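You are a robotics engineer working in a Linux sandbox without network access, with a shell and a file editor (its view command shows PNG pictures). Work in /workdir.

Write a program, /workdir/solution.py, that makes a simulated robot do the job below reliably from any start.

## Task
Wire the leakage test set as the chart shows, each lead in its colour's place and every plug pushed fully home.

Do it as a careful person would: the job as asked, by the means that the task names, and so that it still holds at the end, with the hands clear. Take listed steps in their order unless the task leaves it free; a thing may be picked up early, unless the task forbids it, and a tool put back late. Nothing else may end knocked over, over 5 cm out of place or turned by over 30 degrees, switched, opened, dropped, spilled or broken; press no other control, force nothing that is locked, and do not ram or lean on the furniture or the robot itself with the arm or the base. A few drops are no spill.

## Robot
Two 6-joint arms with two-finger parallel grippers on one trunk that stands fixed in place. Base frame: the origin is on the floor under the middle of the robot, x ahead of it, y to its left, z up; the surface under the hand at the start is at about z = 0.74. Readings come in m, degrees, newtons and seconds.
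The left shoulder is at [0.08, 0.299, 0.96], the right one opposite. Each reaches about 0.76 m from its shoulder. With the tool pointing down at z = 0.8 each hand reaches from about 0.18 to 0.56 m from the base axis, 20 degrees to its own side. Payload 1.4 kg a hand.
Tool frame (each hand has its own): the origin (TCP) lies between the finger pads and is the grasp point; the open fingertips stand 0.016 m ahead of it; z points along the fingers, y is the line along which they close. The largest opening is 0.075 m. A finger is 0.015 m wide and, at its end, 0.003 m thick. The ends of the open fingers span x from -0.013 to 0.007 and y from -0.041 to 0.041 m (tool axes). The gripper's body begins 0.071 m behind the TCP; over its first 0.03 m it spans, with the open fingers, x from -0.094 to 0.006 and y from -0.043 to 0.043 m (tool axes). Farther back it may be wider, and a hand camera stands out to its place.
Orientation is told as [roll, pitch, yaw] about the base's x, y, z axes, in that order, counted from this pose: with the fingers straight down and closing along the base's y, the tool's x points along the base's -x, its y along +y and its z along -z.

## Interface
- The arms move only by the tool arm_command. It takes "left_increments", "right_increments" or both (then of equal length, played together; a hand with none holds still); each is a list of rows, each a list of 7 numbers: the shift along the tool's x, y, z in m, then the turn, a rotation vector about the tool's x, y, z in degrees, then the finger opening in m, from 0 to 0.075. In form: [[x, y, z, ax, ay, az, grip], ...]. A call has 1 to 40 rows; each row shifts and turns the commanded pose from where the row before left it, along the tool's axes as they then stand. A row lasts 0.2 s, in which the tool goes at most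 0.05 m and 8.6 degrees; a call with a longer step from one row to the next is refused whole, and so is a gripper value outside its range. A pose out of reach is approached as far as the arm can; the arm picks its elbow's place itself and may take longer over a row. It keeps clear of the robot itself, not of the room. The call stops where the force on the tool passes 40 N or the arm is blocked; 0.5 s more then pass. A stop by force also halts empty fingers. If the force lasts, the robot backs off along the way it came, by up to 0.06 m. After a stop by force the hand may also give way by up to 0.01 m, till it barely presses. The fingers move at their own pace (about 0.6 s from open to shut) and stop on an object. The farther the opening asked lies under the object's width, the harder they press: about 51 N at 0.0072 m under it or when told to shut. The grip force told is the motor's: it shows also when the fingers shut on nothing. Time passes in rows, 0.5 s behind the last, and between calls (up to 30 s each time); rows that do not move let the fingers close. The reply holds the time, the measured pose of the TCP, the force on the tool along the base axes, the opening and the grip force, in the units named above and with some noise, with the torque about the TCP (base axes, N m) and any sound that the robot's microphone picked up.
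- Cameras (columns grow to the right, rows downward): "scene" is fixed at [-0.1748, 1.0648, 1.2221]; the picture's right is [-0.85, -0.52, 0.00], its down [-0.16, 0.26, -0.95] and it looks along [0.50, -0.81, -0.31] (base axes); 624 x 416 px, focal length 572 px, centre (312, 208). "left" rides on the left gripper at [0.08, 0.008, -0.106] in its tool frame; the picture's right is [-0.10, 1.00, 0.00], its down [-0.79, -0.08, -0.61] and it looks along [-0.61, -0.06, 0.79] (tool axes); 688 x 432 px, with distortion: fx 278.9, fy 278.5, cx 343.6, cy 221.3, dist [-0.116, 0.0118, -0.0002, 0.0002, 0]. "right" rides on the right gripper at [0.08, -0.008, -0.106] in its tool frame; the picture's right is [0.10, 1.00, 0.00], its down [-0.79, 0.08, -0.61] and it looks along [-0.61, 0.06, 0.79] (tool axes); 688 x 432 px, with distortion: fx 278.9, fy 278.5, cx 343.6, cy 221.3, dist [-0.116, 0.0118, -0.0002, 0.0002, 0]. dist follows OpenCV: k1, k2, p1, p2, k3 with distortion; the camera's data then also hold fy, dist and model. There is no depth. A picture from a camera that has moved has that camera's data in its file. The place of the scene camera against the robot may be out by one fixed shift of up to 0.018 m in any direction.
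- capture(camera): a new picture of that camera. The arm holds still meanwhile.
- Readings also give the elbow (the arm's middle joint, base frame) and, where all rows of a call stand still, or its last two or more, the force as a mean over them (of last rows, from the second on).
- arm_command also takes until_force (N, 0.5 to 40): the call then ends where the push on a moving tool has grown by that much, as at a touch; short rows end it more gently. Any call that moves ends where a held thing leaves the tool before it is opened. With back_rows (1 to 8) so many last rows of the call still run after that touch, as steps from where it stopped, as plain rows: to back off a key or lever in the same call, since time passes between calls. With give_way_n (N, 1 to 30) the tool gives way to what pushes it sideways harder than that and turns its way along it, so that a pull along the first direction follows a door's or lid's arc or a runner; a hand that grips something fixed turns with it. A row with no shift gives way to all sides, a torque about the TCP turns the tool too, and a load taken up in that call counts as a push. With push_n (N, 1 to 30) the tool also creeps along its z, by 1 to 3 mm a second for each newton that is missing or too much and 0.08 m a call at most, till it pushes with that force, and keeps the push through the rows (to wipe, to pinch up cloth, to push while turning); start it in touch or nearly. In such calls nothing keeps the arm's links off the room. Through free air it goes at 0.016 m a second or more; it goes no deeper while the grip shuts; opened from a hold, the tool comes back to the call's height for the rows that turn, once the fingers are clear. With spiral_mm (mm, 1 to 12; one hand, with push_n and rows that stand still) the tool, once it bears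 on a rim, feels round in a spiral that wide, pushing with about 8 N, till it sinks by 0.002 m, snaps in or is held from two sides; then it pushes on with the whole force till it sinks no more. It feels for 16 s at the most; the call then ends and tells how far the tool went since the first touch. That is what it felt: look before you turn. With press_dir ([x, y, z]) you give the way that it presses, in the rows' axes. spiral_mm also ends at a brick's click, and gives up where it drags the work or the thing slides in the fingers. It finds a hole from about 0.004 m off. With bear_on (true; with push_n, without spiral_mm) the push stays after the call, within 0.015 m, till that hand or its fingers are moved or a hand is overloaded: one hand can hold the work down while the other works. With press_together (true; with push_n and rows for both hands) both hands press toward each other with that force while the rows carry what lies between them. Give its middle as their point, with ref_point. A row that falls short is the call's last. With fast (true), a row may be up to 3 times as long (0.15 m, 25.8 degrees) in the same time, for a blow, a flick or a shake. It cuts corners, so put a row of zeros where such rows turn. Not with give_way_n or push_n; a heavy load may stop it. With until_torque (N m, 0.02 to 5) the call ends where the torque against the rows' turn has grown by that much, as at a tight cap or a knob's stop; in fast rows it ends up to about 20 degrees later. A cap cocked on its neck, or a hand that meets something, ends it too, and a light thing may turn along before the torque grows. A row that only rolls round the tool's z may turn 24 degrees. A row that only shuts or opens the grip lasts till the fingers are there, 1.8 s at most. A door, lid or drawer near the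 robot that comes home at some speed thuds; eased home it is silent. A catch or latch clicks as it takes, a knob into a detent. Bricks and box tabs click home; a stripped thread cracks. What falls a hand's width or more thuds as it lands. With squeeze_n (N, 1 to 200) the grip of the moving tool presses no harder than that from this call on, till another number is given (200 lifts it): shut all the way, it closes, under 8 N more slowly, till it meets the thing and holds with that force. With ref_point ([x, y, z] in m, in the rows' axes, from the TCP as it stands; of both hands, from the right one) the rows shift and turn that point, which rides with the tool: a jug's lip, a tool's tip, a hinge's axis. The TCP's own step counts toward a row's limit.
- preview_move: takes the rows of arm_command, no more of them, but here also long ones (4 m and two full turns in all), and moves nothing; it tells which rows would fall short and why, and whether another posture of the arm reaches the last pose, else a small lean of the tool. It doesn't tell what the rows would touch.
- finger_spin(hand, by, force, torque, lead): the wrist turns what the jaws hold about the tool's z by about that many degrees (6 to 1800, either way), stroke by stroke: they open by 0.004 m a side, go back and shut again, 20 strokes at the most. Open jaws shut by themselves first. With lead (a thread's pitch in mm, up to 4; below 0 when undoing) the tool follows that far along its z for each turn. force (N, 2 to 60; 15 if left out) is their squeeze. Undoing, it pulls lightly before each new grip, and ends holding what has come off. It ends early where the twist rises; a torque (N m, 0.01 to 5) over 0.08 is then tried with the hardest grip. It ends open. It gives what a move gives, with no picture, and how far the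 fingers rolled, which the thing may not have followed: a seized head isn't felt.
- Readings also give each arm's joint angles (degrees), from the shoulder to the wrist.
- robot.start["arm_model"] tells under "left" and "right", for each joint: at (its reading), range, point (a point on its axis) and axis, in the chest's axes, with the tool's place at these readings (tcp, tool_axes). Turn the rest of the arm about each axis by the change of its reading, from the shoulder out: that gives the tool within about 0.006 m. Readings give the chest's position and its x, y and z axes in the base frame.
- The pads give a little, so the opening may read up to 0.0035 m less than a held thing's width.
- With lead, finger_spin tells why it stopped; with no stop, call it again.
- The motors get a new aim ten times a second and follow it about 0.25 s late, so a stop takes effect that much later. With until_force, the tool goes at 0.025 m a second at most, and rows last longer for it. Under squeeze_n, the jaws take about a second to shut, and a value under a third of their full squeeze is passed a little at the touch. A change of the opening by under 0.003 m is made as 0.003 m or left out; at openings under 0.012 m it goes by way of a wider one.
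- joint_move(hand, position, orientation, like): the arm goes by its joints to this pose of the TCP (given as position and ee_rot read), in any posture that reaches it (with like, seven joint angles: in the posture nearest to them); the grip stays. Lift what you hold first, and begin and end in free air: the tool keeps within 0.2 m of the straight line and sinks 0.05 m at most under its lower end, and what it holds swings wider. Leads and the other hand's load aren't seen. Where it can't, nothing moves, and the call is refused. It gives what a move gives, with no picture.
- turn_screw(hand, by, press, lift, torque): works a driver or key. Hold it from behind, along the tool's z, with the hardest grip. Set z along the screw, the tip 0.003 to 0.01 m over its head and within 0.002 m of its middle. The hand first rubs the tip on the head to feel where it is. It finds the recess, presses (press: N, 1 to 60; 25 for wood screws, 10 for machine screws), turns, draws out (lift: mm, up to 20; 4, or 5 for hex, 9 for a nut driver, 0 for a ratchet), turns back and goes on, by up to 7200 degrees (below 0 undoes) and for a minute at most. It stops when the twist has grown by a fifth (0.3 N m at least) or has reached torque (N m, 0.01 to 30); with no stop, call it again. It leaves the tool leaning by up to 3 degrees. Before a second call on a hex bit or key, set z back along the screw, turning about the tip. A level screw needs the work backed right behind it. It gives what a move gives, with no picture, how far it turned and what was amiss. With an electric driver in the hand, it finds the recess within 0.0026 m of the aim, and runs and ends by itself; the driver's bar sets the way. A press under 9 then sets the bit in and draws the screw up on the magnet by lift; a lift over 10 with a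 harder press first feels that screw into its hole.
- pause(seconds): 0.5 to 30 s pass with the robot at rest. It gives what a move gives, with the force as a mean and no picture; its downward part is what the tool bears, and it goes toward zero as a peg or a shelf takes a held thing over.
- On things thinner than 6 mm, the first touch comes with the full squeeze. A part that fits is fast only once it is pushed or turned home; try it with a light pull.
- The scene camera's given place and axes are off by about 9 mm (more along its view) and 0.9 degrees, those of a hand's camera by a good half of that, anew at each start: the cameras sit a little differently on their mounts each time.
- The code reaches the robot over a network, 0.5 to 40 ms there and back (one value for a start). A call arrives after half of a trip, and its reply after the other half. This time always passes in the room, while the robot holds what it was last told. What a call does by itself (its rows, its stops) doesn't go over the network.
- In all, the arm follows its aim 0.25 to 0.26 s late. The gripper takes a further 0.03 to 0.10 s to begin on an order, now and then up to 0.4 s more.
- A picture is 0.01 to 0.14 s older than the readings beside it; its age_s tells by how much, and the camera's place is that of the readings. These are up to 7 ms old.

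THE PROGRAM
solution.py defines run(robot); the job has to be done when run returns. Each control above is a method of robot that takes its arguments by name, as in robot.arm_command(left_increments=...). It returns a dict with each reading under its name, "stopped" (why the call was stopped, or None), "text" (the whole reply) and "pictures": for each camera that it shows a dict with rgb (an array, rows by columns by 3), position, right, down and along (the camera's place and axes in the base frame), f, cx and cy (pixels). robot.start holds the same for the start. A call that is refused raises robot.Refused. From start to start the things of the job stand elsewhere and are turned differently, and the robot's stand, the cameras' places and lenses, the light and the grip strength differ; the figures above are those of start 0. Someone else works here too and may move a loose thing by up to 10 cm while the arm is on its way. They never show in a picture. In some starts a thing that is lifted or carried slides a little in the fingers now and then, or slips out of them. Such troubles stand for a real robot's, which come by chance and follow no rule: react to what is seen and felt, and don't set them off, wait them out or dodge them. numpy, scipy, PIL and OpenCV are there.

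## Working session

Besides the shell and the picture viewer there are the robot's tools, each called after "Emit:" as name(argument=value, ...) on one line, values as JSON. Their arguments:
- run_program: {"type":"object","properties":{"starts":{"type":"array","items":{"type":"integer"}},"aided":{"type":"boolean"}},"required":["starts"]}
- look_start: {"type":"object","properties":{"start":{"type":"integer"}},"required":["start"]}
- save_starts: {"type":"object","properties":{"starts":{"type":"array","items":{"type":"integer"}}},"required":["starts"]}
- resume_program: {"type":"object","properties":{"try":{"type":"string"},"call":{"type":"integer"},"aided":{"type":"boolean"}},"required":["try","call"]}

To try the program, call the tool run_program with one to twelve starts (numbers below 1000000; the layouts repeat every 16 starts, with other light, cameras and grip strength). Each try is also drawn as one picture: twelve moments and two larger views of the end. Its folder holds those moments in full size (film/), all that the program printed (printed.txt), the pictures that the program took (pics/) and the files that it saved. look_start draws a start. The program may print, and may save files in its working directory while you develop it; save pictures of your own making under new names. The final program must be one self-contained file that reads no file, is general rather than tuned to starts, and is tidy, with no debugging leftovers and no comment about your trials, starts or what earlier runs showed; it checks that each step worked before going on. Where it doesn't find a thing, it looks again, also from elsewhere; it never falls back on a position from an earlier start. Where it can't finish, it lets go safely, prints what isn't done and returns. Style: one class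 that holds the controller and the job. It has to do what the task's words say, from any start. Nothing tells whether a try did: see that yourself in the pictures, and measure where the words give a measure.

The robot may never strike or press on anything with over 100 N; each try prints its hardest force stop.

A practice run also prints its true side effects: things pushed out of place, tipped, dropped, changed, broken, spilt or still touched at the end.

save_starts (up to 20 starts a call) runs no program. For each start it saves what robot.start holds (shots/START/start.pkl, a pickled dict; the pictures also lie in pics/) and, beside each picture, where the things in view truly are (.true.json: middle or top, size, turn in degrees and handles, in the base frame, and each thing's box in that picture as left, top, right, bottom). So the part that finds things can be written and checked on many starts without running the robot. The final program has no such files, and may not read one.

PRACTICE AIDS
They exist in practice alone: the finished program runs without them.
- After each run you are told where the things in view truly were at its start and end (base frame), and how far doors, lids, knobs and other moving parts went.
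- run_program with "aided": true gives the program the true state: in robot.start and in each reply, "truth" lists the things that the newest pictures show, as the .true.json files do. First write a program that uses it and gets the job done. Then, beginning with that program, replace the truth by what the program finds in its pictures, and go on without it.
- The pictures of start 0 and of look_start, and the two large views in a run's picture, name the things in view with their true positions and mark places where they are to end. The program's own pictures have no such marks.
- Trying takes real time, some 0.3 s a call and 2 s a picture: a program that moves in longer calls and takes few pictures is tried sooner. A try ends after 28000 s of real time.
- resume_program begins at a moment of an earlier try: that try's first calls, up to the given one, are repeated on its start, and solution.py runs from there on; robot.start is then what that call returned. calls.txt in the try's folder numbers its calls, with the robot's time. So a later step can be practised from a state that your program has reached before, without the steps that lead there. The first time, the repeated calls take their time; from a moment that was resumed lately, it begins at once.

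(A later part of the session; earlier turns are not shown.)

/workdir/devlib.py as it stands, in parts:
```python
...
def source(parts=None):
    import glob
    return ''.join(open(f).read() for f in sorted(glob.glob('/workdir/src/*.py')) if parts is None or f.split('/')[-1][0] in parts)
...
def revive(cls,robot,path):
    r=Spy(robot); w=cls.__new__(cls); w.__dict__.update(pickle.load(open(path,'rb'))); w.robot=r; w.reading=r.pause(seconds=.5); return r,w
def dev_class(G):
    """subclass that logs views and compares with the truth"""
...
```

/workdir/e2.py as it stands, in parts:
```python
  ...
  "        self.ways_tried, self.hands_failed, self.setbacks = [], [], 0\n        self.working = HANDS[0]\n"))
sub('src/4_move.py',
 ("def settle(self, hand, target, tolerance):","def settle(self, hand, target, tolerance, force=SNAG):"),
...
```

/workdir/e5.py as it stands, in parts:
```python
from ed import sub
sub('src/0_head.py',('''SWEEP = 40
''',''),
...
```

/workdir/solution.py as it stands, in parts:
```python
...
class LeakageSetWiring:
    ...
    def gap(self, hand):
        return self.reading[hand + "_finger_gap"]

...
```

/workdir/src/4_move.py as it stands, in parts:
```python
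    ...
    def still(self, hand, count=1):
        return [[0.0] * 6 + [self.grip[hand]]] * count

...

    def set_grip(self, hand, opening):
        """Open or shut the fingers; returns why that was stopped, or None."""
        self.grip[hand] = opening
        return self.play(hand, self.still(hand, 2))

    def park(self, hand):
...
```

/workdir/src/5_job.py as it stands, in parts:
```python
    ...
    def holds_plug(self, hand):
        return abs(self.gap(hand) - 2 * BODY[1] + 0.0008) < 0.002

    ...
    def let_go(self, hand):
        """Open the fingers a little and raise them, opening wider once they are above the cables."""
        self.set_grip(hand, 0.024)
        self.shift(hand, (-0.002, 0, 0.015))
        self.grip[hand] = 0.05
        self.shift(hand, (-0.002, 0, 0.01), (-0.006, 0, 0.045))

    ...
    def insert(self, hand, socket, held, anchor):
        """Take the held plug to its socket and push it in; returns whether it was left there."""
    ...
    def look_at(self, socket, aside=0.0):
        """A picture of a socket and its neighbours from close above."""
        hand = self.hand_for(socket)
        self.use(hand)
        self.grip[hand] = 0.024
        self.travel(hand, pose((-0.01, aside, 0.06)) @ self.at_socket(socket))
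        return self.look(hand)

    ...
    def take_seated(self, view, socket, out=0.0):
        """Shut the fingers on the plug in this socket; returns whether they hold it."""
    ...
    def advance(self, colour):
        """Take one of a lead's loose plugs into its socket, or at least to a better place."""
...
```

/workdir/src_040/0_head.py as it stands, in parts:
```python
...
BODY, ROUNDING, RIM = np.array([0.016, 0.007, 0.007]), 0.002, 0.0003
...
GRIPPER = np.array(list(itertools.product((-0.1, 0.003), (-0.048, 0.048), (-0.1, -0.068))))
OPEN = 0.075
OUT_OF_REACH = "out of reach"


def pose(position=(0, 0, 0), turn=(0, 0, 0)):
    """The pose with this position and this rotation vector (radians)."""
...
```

```bash
cd /workdir; cp final.py solution.py; sed -n 160,260p src/5_job.py
```

```text
        if poses[0] is flat and share > 0.7:
            poses = [flat]
        scores = [self.plug_score(views, plug.colour, seen) for seen in poses]
        self.note("hover", plug.colour, poses[np.argmax(scores)], max(scores))
        return views, poses[np.argmax(scores)] if max(scores) > 0.25 else None

    def pick(self, hand, plug, style):
        """Shut the fingers on a plug or its cable; returns the plug's pose in the hand, or None.  The fingers
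        come down shut and open only just above the plug, so that they part any cables that hang over it."""
        self.use(hand)
        self.grip[hand] = opening = 0.024 + 0.0003 * min(abs(style["turn"]), 180 - abs(style["turn"]))
        views, seen = self.close_look(hand, plug, style)
        if seen is None:
            self.mistaken.append(plug)
            return None
        plug.pose = seen
        grasp, held = self.hold_on(seen, **style)
        if self.spare(hand, grasp) < -LEAST_BEND / 2:
            self.hands_failed += [hand] * 2
            return None
        aside = self.way_in(views, plug.colour, grasp, self.ways_tried)
        grasp = self.as_seen(views[1], grasp)
        self.set_grip(hand, 0.0)
        above = pose((0, 0, 0.02)) @ grasp
        self.move(hand, pose(aside + [0, 0, 0.025]) @ above, pose(aside + [0, 0, 0.001]) @ above, step=0.008)
        if aside.any():
            self.settle(hand, pose(aside) @ above, 0.002)
            self.move(hand, above, step=0.005)
        self.settle(hand, above, 0.0015)
        shut = False
        for narrower, aside in ((0, 0), (0.005, 0), (0, 0.0035), (0, -0.0035)):
            target = grasp @ pose((0, aside, 0))
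            self.set_grip(hand, opening - narrower)
            if not self.move(hand, pose((0, 0, 0.001)) @ target, step=0.005, until_force=SNAG):
                self.settle(hand, target, 0.0013)
            if self.where(hand)[2, 3] < grasp[2, 3] + 0.004:
                shut = self.set_grip(hand, 0.0) in (None, OUT_OF_REACH)
                break
            self.move(hand, above, step=0.005)
            self.settle(hand, above, 0.0015)
        if not shut or self.gap(hand) < (0.001 if style["back"] else 0.007):
            self.note("shut", plug.colour, seen, 0)
            self.setbacks += 1
            self.hands_failed.append(hand)
            self.let_go(hand)
            return None
        if style["back"]:
            return held
        view = self.look(hand)
        off = twist(inverse(self.hand_in(view) @ held) @ self.hold_on(seen)[0] @ self.hold_on(seen)[1])
        self.note("shut", plug.colour, self.hand_in(view) @ held, self.hand_in(view)[2, 3])
        return held @ pose(np.clip(off[:3], -0.004, 0.004) * [1, 0, 1], off[3:] * [0, 1, 0])

    def lift(self, hand, colour, held):
        """Raise the plug a little; returns whether it comes freely and alone."""
        back = -0.01 * (self.where(hand) @ held)[:3, 0]
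        if not self.holds_plug(hand) or self.shift(hand, back + [0, 0, 0.006], back + [0, 0, 0.04], until_force=SNAG):
            return False
        view = self.look(hand)
        self.note("lifted", colour, self.hand_in(view) @ held, 0)
        rise = self.rise_in_hand(view, held) if held[1, 1] > 0 else None
        return self.holds_plug(hand) and (rise is None or self.held_alone(view, colour, held @ pose((0, 0, rise))))

    def anchor(self, plug):
        """Where the other end of a plug's lead is."""
        ends = [self.seat(socket) for socket in self.sockets_of(plug.colour) if socket in self.plugged]
        return (ends + [twin.pose for twin in self.loose[plug.colour] if twin is not plug] + [plug.pose])[0][:2, 3]

    def carry(self, hand, held, goal, anchor):
        """Take the held plug to a pose in an arc as high as its lead allows, whose other end is at the anchor.
        The cable thus comes out from under the plugged leads and is laid over them.  The first lead is kept low
        instead, so that it takes no loose lead along.  Returns whether the plug got there."""
        start, end = self.where(hand), goal @ inverse(held)
        heights = (0.075, 0.18) if len(self.plugged) > 1 else (0.05, 0.05)
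        swing = facing(end) - facing(start)
        way = []
        for share in np.linspace(0, 1, 7):
            step = pose(turn=(0, 0, share * swing)) @ start
            step[:3, 3] = start[:3, 3] + share * (end[:3, 3] - start[:3, 3])
            step[0, 3] = min(step[0, 3], -0.085)
            step[2, 3] = np.clip(np.sqrt(max(0, SLACK ** 2 - np.sum((step[:2, 3] - anchor) ** 2))), *heights)
            while step[2, 3] > 0.095 and self.aim_for(hand, step)[1] < 3:
                step[2, 3] -= 0.02
            way.append(step)
        above = pose((0, 0, min(0.03, heights[1] - SOCKET_Z))) @ end
        stopped = self.move(hand, *way, above, end, step=0.02, until_force=SNAG)
        return not stopped and self.holds_plug(hand)

    def let_go(self, hand):
        """Open the fingers a little and raise them, opening wider once they are above the cables."""
        self.set_grip(hand, 0.024)
        self.shift(hand, (-0.002, 0, 0.015))
        self.grip[hand] = 0.05
        self.shift(hand, (-0.002, 0, 0.01), (-0.006, 0, 0.045))

    def overhang(self, colours, places):
        """How far these places lie within the loops of such leads when plugged in (below 0: outside them)."""
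        depths = [np.full(len(places), -1.0)]
        for colour in colours:
            left, right = SOCKET_Y[self.sockets_of(colour)]
            halves = [[(0, end), (-0.06, end)] + [(x, (left + right) / 2 + side * y) for x, y in LOOP]
```

```bash
cd /workdir; python3 - <<'E'
def rep(f,a,b):
    s=open(f).read(); assert s.count(a)==1,(f,a,s.count(a)); open(f,'w').write(s.replace(a,b))
rep('src/0_head.py','OPEN = 0.075\n','''OPEN = 0.075

# The fingers' squeeze (N): on a cable, so that a caught one slips through; to feel what is between them; on a plug.
PINCH, FEEL, FIRM = 5, 12, 200
''')
rep('src/4_move.py','''    def set_grip(self, hand, opening):
        """Open or shut the fingers; returns why that was stopped, or None."""
        self.grip[hand] = opening
        return self.play(hand, self.still(hand, 2))
''','''    def set_grip(self, hand, opening, squeeze=FIRM):
        """Open or shut the fingers; returns whether that went without a stop."""
        self.grip[hand] = opening
        return self.play(hand, self.still(hand, 2), squeeze_n=squeeze) in (None, OUT_OF_REACH)

    def shut(self, hand, squeeze):
        """Shut the fingers lightly, until they bear on something; returns whether that went without a stop."""
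        for _ in range(3):
            if not self.set_grip(hand, 0.0, squeeze):
                return False
            if self.reading[hand + "_grasp_force"] > squeeze / 2:
                break
        print("   shut", squeeze, self.gap(hand), self.reading[hand + "_grasp_force"], _)
        return True

    def take_hold(self, hand):
        """Shut the fingers, and firmly only if there is no room for a cable beside the plug between them."""
        if not self.shut(hand, FEEL):
            return False
        return abs(self.gap(hand) - 2 * BODY[1]) > 0.0025 or self.set_grip(hand, 0.0)
''')
rep('src/5_job.py','''        self.set_grip(hand, 0.0)
        above = pose''','''        self.shut(hand, FEEL)
        above = pose''')
rep('src/5_job.py','''                shut = self.set_grip(hand, 0.0) in (None, OUT_OF_REACH)
''','''                shut = self.shut(hand, PINCH) if style["back"] else self.take_hold(hand)
''')
rep('src/5_job.py','''        self.set_grip(hand, 0.0)
        return self.holds_plug(hand)
''','''        return self.take_hold(hand) and self.holds_plug(hand)
''')
E
grep -n "set_grip" src/*.py; cat > probe3.py <<'E'
import sys,traceback,time; sys.path.insert(0,'/workdir')
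from devlib import *
exec(source())
def run(robot):
    r,w=revive(dev_class(globals()),robot,'/workdir/runs/045_start514/state546.pkl')
    old=w.play
    def play(hand,rows,**o):
        st=old(hand,rows,**o)
        if 'squeeze_n' in o: print('   grip',o,w.reading['clock'],w.gap(hand),w.reading[hand+'_grasp_force'])
        return st
    w.play=play; w.save=lambda *a:0
    w.advance('blue')
    view=w.look_at(5); print(w.take_seated(view,5)); w.let_go(view.hand)
E
cp probe3.py solution.py
```

```text
src/4_move.py:47:    def set_grip(self, hand, opening, squeeze=FIRM):
src/4_move.py:55:            if not self.set_grip(hand, 0.0, squeeze):
src/4_move.py:66:        return abs(self.gap(hand) - 2 * BODY[1]) > 0.0025 or self.set_grip(hand, 0.0)
src/4_move.py:82:        self.set_grip(hand, OPEN)
src/5_job.py:192:            self.set_grip(hand, opening - narrower)
src/5_job.py:250:        self.set_grip(hand, 0.024)
```

Emit:
resume_program(try="043_start514", call=546, aided=true)

```text
start 514: the program ran to its end; ended at 897 s after 48 calls; force stops 1, the hardest at 196 N; side effects: none; picture: runs/056_start514/film.png
truly, at the start (base frame, m): blue test lead middle [0.301, 0.216, 0.744]; blue banana plug middle [0.392, 0.296, 0.747], turned -58.0 degrees; blue banana plug middle [0.415, 0.256, 0.747], turned -59.0 degrees; black test lead middle [0.325, 0.231, 0.743]; black banana plug middle [0.439, 0.193, 0.747], turned -119.0 degrees; black banana plug middle [0.417, 0.153, 0.747], turned -120.0 degrees; green test lead middle [0.295, 0.106, 0.743]; green banana plug middle [0.415, 0.094, 0.747], turned -107.0 degrees; green banana plug middle [0.402, 0.05, 0.747], turned -107.0 degrees; red test lead middle [0.298, -0.024, 0.743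]; red banana plug middle [0.417, -0.009, 0.747], turned -94.0 degrees; red banana plug middle [0.414, -0.055, 0.747], turned -94.0 degrees; yellow test lead middle [0.29, -0.142, 0.743]; yellow banana plug middle [0.395, -0.098, 0.747], turned -68.0 degrees; yellow banana plug middle [0.412, -0.14, 0.747], turned -68.0 degrees; dial panel middle [0.33, -0.438, 0.768], turned -90.0 degrees
truly, at the end (base frame, m): blue test lead middle [0.357, 0.141, 0.767]; blue banana plug middle [0.482, 0.048, 0.78], turned -91.0 degrees; blue banana plug middle [0.409, 0.281, 0.747], turned 42.0 degrees; black test lead middle [0.377, 0.182, 0.756]; black banana plug middle [0.482, 0.283, 0.78], turned -89.0 degrees; black banana plug middle [0.482, 0.088, 0.78], turned -90.0 degrees; green test lead middle [0.367, -0.024, 0.759]; green banana plug middle [0.482, 0.008, 0.78], turned -90.0 degrees; green banana plug middle [0.482, -0.048, 0.78], turned -90.0 degrees; red test lead middle [0.367, 0.21, 0.759]; red banana plug middle [0.482, 0.243, 0.78], turned -90.0 degrees; red banana plug middle [0.482, 0.183, 0.78], turned -90.0 degrees; yellow test lead middle [0.379, 0.032, 0.764]; yellow banana plug middle [0.482, 0.143, 0.78], turned -90.0 degrees; yellow banana plug middle [0.482, -0.088, 0.78], turned -90.0 degrees; dial panel middle [0.33, -0.438, 0.768], turned -90.0 degrees
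 found blue n5 p1 [-114.5  240.2    6.9] h37 p-0.2 q1.000 gap75.0 err [ 1.2  0.3 -0.1] 0 tilt 90
 found blue n5 p1 [-92.  204.1   7.1] h45 p-0.2 q0.985 gap75.0 err [1.1 0.1 0.1] 1 tilt 90
blue 5 left 0 28 True
 flat blue n9 p3 [-114.7  240.9    7.1] h37 p0.9 q0.974 gap24.4 err [1.1 1.  0.3] -0 tilt 90
 hover blue n9 p3 [-117.5  239.3    9.9] h37 p-0.6 q1.000 gap24.4 err [-1.7 -0.6  2.8] -0 tilt 90
   way [0.32 0.06 0.36 0.09 0.15 0.04 0.04 0.37 0.06 0.11 0.12 0.17 0.13 0.16 0.24]
   grip {'squeeze_n': 12} 830.1 0.0 41.9
   shut 12 0.0 41.9 0
   grip {'squeeze_n': 200} 835.9 0.0239 0.0
   grip {'squeeze_n': 12} 840.1 0.0133 11.7
   shut 12 0.0133 11.7 0
   grip {'squeeze_n': 200} 841.0 0.0127 55.4
 shut blue n19 p4 [-117.3  239.4   10.4] h37 p-0.3 q0.008 gap12.7 err [-1.4 -0.5  3.4] -0 tilt 90
 lifted blue n21 p5 [-127.3  234.4   47.5] h37 p-0.8 q0.000 gap12.7 err [-1.5 -0.5  3.3] -0 tilt 90
   slide -0.5 -0.64
   hidden 0.00 0.17 0.94
   slide -0.5 -0.40
 near blue n23 p6 [-48.6 -30.6  42.8] h0 p0.0 q0.000 gap12.7 err [-2.1  0.5  1.8] 0 tilt 91
   slide -1.5 -0.34
 near blue n25 p7 [-36.7 -29.7  39.5] h0 p0.2 q0.000 gap12.7 err [-2.2  0.4  0.5] 0 tilt 91
   [extra] 31 {'heard': 'snap'}
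   press 0/0/0:-0.4(-3,2,0) 4/0/0:-0.1(-6,1,5) 7/0/0:0.1(-9,-2,5) 10/0/0:4.6(-8,0,-2) 12/0/0:10.8(-8,-3,-1) 14/0/0:16.0(-16,4,-3) 16/0/0:16.6(-21,-0,4) True
   grip {'squeeze_n': 200} 880.7 0.0237 0.1
   out 5 [[0.9605, -0.0004], [0.9605, -0.0004], [0.6364, 0.005], [0.5195, 0.0076]]
 in blue n38 p8 [-16.  -29.5  40. ] h0 p0.0 q0.000 gap23.7 err [ 0.5  0.5 -0. ] 0 tilt 90
   grip {'squeeze_n': 12} 892.2 0.0136 10.0
   shut 12 0.0136 10.0 0
   grip {'squeeze_n': 200} 893.1 0.013 55.2
True
   grip {'squeeze_n': 200} 894.3 0.0239 0.1
```

```bash
cd /workdir; cp final.py solution.py; cat runs/056*/printed.txt | cut -c1-200
```

```text
 found blue n5 p1 [-114.5  240.2    6.9] h37 p-0.2 q1.000 gap75.0 err [ 1.2  0.3 -0.1] 0 tilt 90
 found blue n5 p1 [-92.  204.1   7.1] h45 p-0.2 q0.985 gap75.0 err [1.1 0.1 0.1] 1 tilt 90
blue 5 left 0 28 True
 flat blue n9 p3 [-114.7  240.9    7.1] h37 p0.9 q0.974 gap24.4 err [1.1 1.  0.3] -0 tilt 90
 hover blue n9 p3 [-117.5  239.3    9.9] h37 p-0.6 q1.000 gap24.4 err [-1.7 -0.6  2.8] -0 tilt 90
   way [0.32 0.06 0.36 0.09 0.15 0.04 0.04 0.37 0.06 0.11 0.12 0.17 0.13 0.16 0.24]
   grip {'squeeze_n': 12} 830.1 0.0 41.9
   shut 12 0.0 41.9 0
   grip {'squeeze_n': 200} 835.9 0.0239 0.0
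   grip {'squeeze_n': 12} 840.1 0.0133 11.7
   shut 12 0.0133 11.7 0
   grip {'squeeze_n': 200} 841.0 0.0127 55.4
 shut blue n19 p4 [-117.3  239.4   10.4] h37 p-0.3 q0.008 gap12.7 err [-1.4 -0.5  3.4] -0 tilt 90
 lifted blue n21 p5 [-127.3  234.4   47.5] h37 p-0.8 q0.000 gap12.7 err [-1.5 -0.5  3.3] -0 tilt 90
   slide -0.5 -0.64
   hidden 0.00 0.17 0.94
   slide -0.5 -0.40
 near blue n23 p6 [-48.6 -30.6  42.8] h0 p0.0 q0.000 gap12.7 err [-2.1  0.5  1.8] 0 tilt 91
   slide -1.5 -0.34
 near blue n25 p7 [-36.7 -29.7  39.5] h0 p0.2 q0.000 gap12.7 err [-2.2  0.4  0.5] 0 tilt 91
   [extra] 31 {'heard': 'snap'}
   press 0/0/0:-0.4(-3,2,0) 4/0/0:-0.1(-6,1,5) 7/0/0:0.1(-9,-2,5) 10/0/0:4.6(-8,0,-2) 12/0/0:10.8(-8,-3,-1) 14/0/0:16.0(-16,4,-3) 16/0/0:16.6(-21,-0,4) True
   grip {'squeeze_n': 200} 880.7 0.0237 0.1
   out 5 [[0.9605, -0.0004], [0.9605, -0.0004], [0.6364, 0.005], [0.5195, 0.0076]]
 in blue n38 p8 [-16.  -29.5  40. ] h0 p0.0 q0.000 gap23.7 err [ 0.5  0.5 -0. ] 0 tilt 90
   grip {'squeeze_n': 12} 892.2 0.0136 10.0
   shut 12 0.0136 10.0 0
   grip {'squeeze_n': 200} 893.1 0.013 55.2
True
   grip {'squeeze_n': 200} 894.3 0.0239 0.1
```

View /workdir/runs/043_start535/film.png

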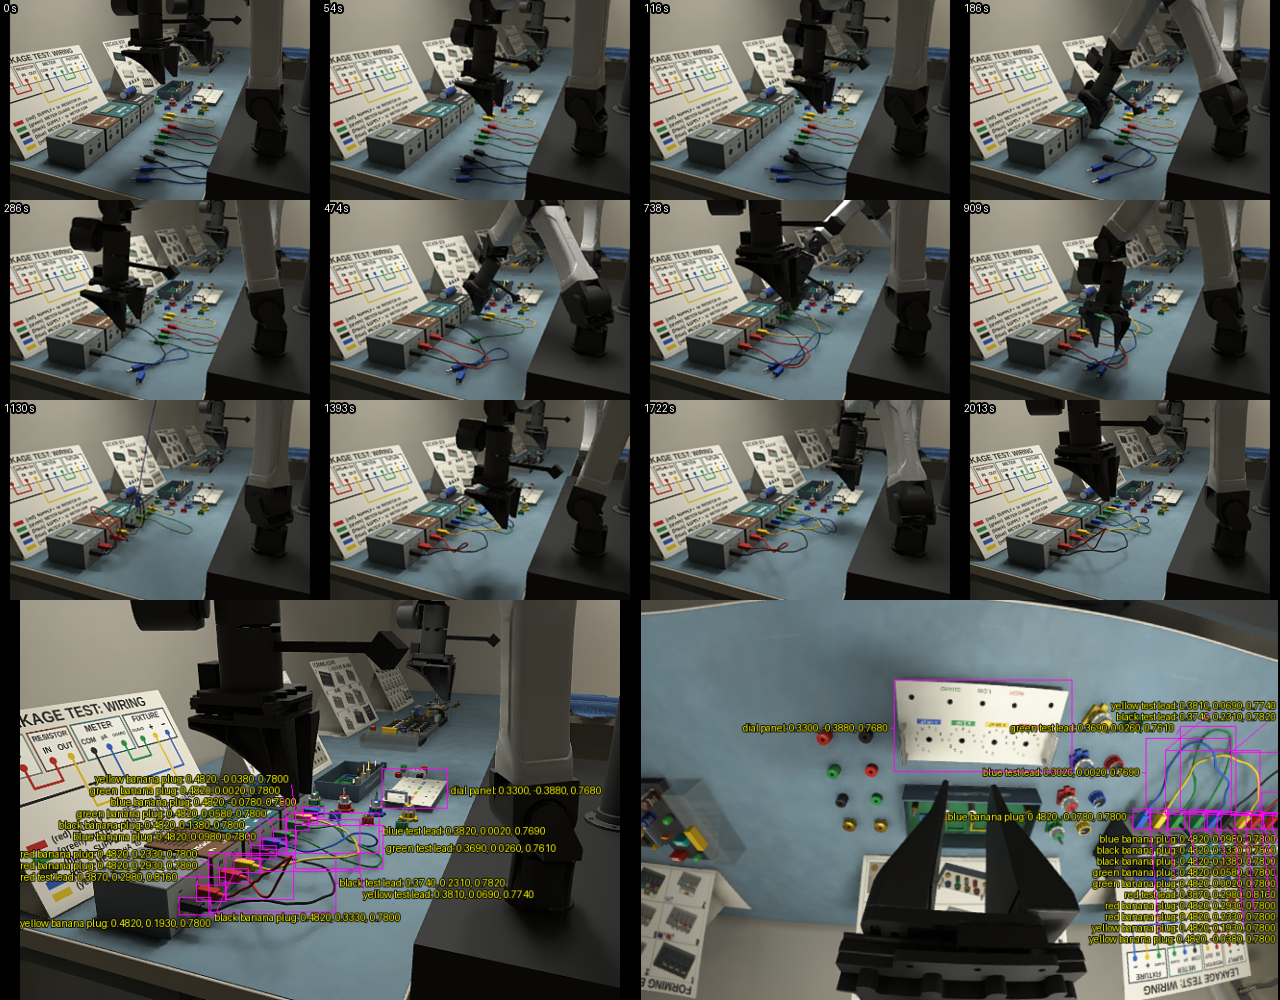

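```bash
cd /workdir; ls; ls src; wc -l final.py src/*; cat build.py
```

```text
__pycache__
a1.py
a2.py
a3.py
a4.py
a5.py
a6.py
a7.py
an.py
ba.pkl
build.py
cams.pkl
chk.py
dev.py
devlib.py
e1.py
e2.py
e3.py
e4.py
e5.py
e6.py
e7.py
ed.py
ev.pkl
ev.py
final.py
final_023.py
final_030.py
final_040.py
final_043.py
final_new.py
full.py
hv.py
ih.pkl
ih.py
ihF.pkl
ihG.pkl
ihH.pkl
init.pkl
k1.py
k2.py
last.py
lay.py
lay2.py
lg.sh
mkih.py
mkih2.py
mont.py
off.py
part.py
pics
pn.py
pp.py
pred.pkl
pred0.pkl
probe.py
probe2.py
probe3.py
pv.py
runs
sh.py
shots
sm.py
sock1.pkl
sock2.pkl
solution.py
sq.txt
src
src_014
src_015
src_018
src_020
src_021
src_023
src_028
src_040
start0
t1.py
t10.py
t11.py
t12.py
t13.py
t14.py
t15.py
t16.py
t17.py
t18.py
t19.py
t2.py
t20.py
t21.py
t22.py
t23.py
t24.py
t25.py
t26.py
t27.py
t28.py
t29.py
t3.py
t30.py
t31.py
t32.py
t33.py
t34.py
t35.py
t36.py
t4.py
t5.py
t6.py
t7.py
t8.py
t9.py
tips.pkl
tl.py
top.py
v
0_head.py
1_arm.py
2_see.py
3_plug.py
4_move.py
5_job.py
  1592 final.py
   185 src/0_head.py
   105 src/1_arm.py
   281 src/2_see.py
   209 src/3_plug.py
   109 src/4_move.py
   739 src/5_job.py
  3220 total
"""build the single file"""
import glob,re,sys
src=''.join(open(f).read().rstrip('\n')+'\n\n' for f in sorted(glob.glob('/workdir/src/*.py')))
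L=[l for l in src.split('\n') if not (l.endswith('# dev') or l.strip().startswith(('self.note(','print("   ')))]
s=re.sub(r'\n\n\n+(    )',r'\n\n\1','\n'.join(L)).rstrip('\n')
s+='\n\n\ndef run(robot):\n    LeakageSetWiring(robot).do_job()\n'
open(sys.argv[1],'w').write(s); compile(s,'x','exec')
for i,l in enumerate(s.split('\n')):
    if len(l)>120: print(i+1,len(l),l.strip()[:70])
```

```bash
cd /workdir; python3 build.py final_new.py; diff final_043.py final_new.py; cat src/4_move.py
```

```text
83a84,86
> 
> # The fingers' squeeze (N): on a cable, so that a caught one slips through; to feel what is between them; on a plug.
> PINCH, FEEL, FIRM = 5, 12, 200
824,825c827,828
<     def set_grip(self, hand, opening):
<         """Open or shut the fingers; returns why that was stopped, or None."""
---
>     def set_grip(self, hand, opening, squeeze=FIRM):
>         """Open or shut the fingers; returns whether that went without a stop."""
827c830,845
<         return self.play(hand, self.still(hand, 2))
---
>         return self.play(hand, self.still(hand, 2), squeeze_n=squeeze) in (None, OUT_OF_REACH)
> 
>     def shut(self, hand, squeeze):
>         """Shut the fingers lightly, until they bear on something; returns whether that went without a stop."""
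>         for _ in range(3):
>             if not self.set_grip(hand, 0.0, squeeze):
>                 return False
>             if self.reading[hand + "_grasp_force"] > squeeze / 2:
>                 break
>         return True
> 
>     def take_hold(self, hand):
>         """Shut the fingers, and firmly only if there is no room for a cable beside the plug between them."""
>         if not self.shut(hand, FEEL):
>             return False
>         return abs(self.gap(hand) - 2 * BODY[1]) > 0.0025 or self.set_grip(hand, 0.0)
1046c1064
<         self.set_grip(hand, 0.0)
---
>         self.shut(hand, FEEL)
1060c1078
<                 shut = self.set_grip(hand, 0.0) in (None, OUT_OF_REACH)
---
>                 shut = self.shut(hand, PINCH) if style["back"] else self.take_hold(hand)
1297,1298c1315
<         self.set_grip(hand, 0.0)
<         return self.holds_plug(hand)
---
>         return self.take_hold(hand) and self.holds_plug(hand)
    # ---------------------------------------------------------------- moving

    def rows_between(self, hand, here, aim, step):
        """Rows that take the commanded pose straight from one tool pose to another."""
        change = twist(inverse(here) @ aim)
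        count = int(max(1, np.ceil(np.linalg.norm(change[:3]) / step), np.ceil(np.linalg.norm(change[3:]) / 0.12)))
        shifts = [pose(turn=-change[3:] * index / count)[:3, :3] @ change[:3] / count for index in range(count)]
        return [np.r_[shift, np.degrees(change[3:] / count), self.grip[hand]].tolist() for shift in shifts]

    def play(self, hand, rows, **options):
        """Play rows on one hand; returns why they were cut short, or None."""
        for first in range(0, len(rows), 40):
            self.reading = self.robot.arm_command(**{hand + "_increments": rows[first:first + 40]}, **options)
            if self.reading["stopped"] or OUT_OF_REACH in self.reading["text"]:
                return self.reading["stopped"] or OUT_OF_REACH
        return None

    def still(self, hand, count=1):
        return [[0.0] * 6 + [self.grip[hand]]] * count

    def follow(self, hand, aims, step, **options):
        """Take the tool's reading through these poses, passing over those on the way that are out of
        reach; returns why it did not get to the last one, or None."""
        while True:
            starts = [self.tool_reading(hand)] + aims
            rows = [row for here, aim in zip(starts, aims) for row in self.rows_between(hand, here, aim, step)]
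            stopped = self.play(hand, rows + self.still(hand), **options)
            if stopped != OUT_OF_REACH or len(aims) == 1:
                return stopped
            distances = [np.linalg.norm(aim[:3, 3] - self.reading[hand + "_position"]) for aim in aims[:-1]]
            aims = aims[np.argmin(distances) + 1:]

    def move(self, hand, *targets, step=0.03, **options):
        """Take the hand through these poses on the bench; returns why it was stopped, or None."""
        return self.follow(hand, [self.aim_for(hand, target)[0] for target in targets], step, **options)

    def settle(self, hand, target, tolerance, force=SNAG):
        """Work off what the joints' friction leaves of the way to a pose; tolerance goes by the bench's axes."""
        for _ in range(8):
            here = self.where(hand)
            miss = twist(inverse(here) @ target)
            if np.all(np.abs(here[:3, 3] - target[:3, 3]) < tolerance) and np.linalg.norm(miss[3:]) < 0.012:
                break
            if self.force(hand) > force or self.move(hand, here @ pose(0.7 * miss[:3], 0.5 * miss[3:])):
                break

    def set_grip(self, hand, opening, squeeze=FIRM):
        """Open or shut the fingers; returns whether that went without a stop."""
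        self.grip[hand] = opening
        return self.play(hand, self.still(hand, 2), squeeze_n=squeeze) in (None, OUT_OF_REACH)

    def shut(self, hand, squeeze):
        """Shut the fingers lightly, until they bear on something; returns whether that went without a stop."""
        for _ in range(3):
            if not self.set_grip(hand, 0.0, squeeze):
                return False
            if self.reading[hand + "_grasp_force"] > squeeze / 2:
                break
        print("   shut", squeeze, self.gap(hand), self.reading[hand + "_grasp_force"], _)
        return True

    def take_hold(self, hand):
        """Shut the fingers, and firmly only if there is no room for a cable beside the plug between them."""
        if not self.shut(hand, FEEL):
            return False
        return abs(self.gap(hand) - 2 * BODY[1]) > 0.0025 or self.set_grip(hand, 0.0)

    def park(self, hand):
        """Take a hand up and out to its own side."""
        here, rest = self.tool_reading(hand), hand_pose((0.28, 0.42 * SIDE[hand], 0.99), 0, 0)
        if self.follow(hand, [pose((0, 0, max(0, 0.9 - here[2, 3]))) @ here, rest], 0.04):
            self.reading = self.robot.joint_move(hand=hand, position=rest[:3, 3].tolist(), orientation=[0, 0, 0],
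                                                 like=list(self.robot.start[hand + "_joint angles"]))

    def on_bench(self, target):
        """A pose in the base frame as a pose on the bench."""
        return inverse(pose(self.errors[:3], (0, 0, self.errors[3]))) @ target

    def survey(self, hand):
        """Look at the instruments from all over the working space and calibrate this hand."""
        side, views = SIDE[hand], []
        self.set_grip(hand, OPEN)
        for x, y, z, yaw, tilt in SEARCH_POSES:
            self.follow(hand, [hand_pose((x, side * y, z), yaw, tilt)], 0.04)
            views.append(self.snap(hand))
            sighting = self.find_sockets(views[-1])
            if sighting:
                break
        else:
            raise self.Stuck("the %s hand's camera does not find the sockets" % hand)
        self.sightings.append(sighting)
        self.calibrate()
        for x, y, z, yaw, tilt in SURVEY_POSES:
            target = hand_pose((x, side * y, z), side * yaw, tilt)
            if self.aim_for(hand, target)[1] > 3:
                self.move(hand, target, step=0.04)
                views.append(self.snap(hand))
                sighting = self.find_sockets(views[-1])
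                if sighting:
                    self.sightings.append(sighting)
                    self.calibrate()
        if not self.find_fingertips(views):
            raise self.Stuck("the %s hand's fingertips do not show" % hand)
        views = self.refit_views(views)
        if not views:
            raise self.Stuck("the %s hand's camera does not make out the panels" % hand)
        self.note_bench_colour(views)
        return views
```

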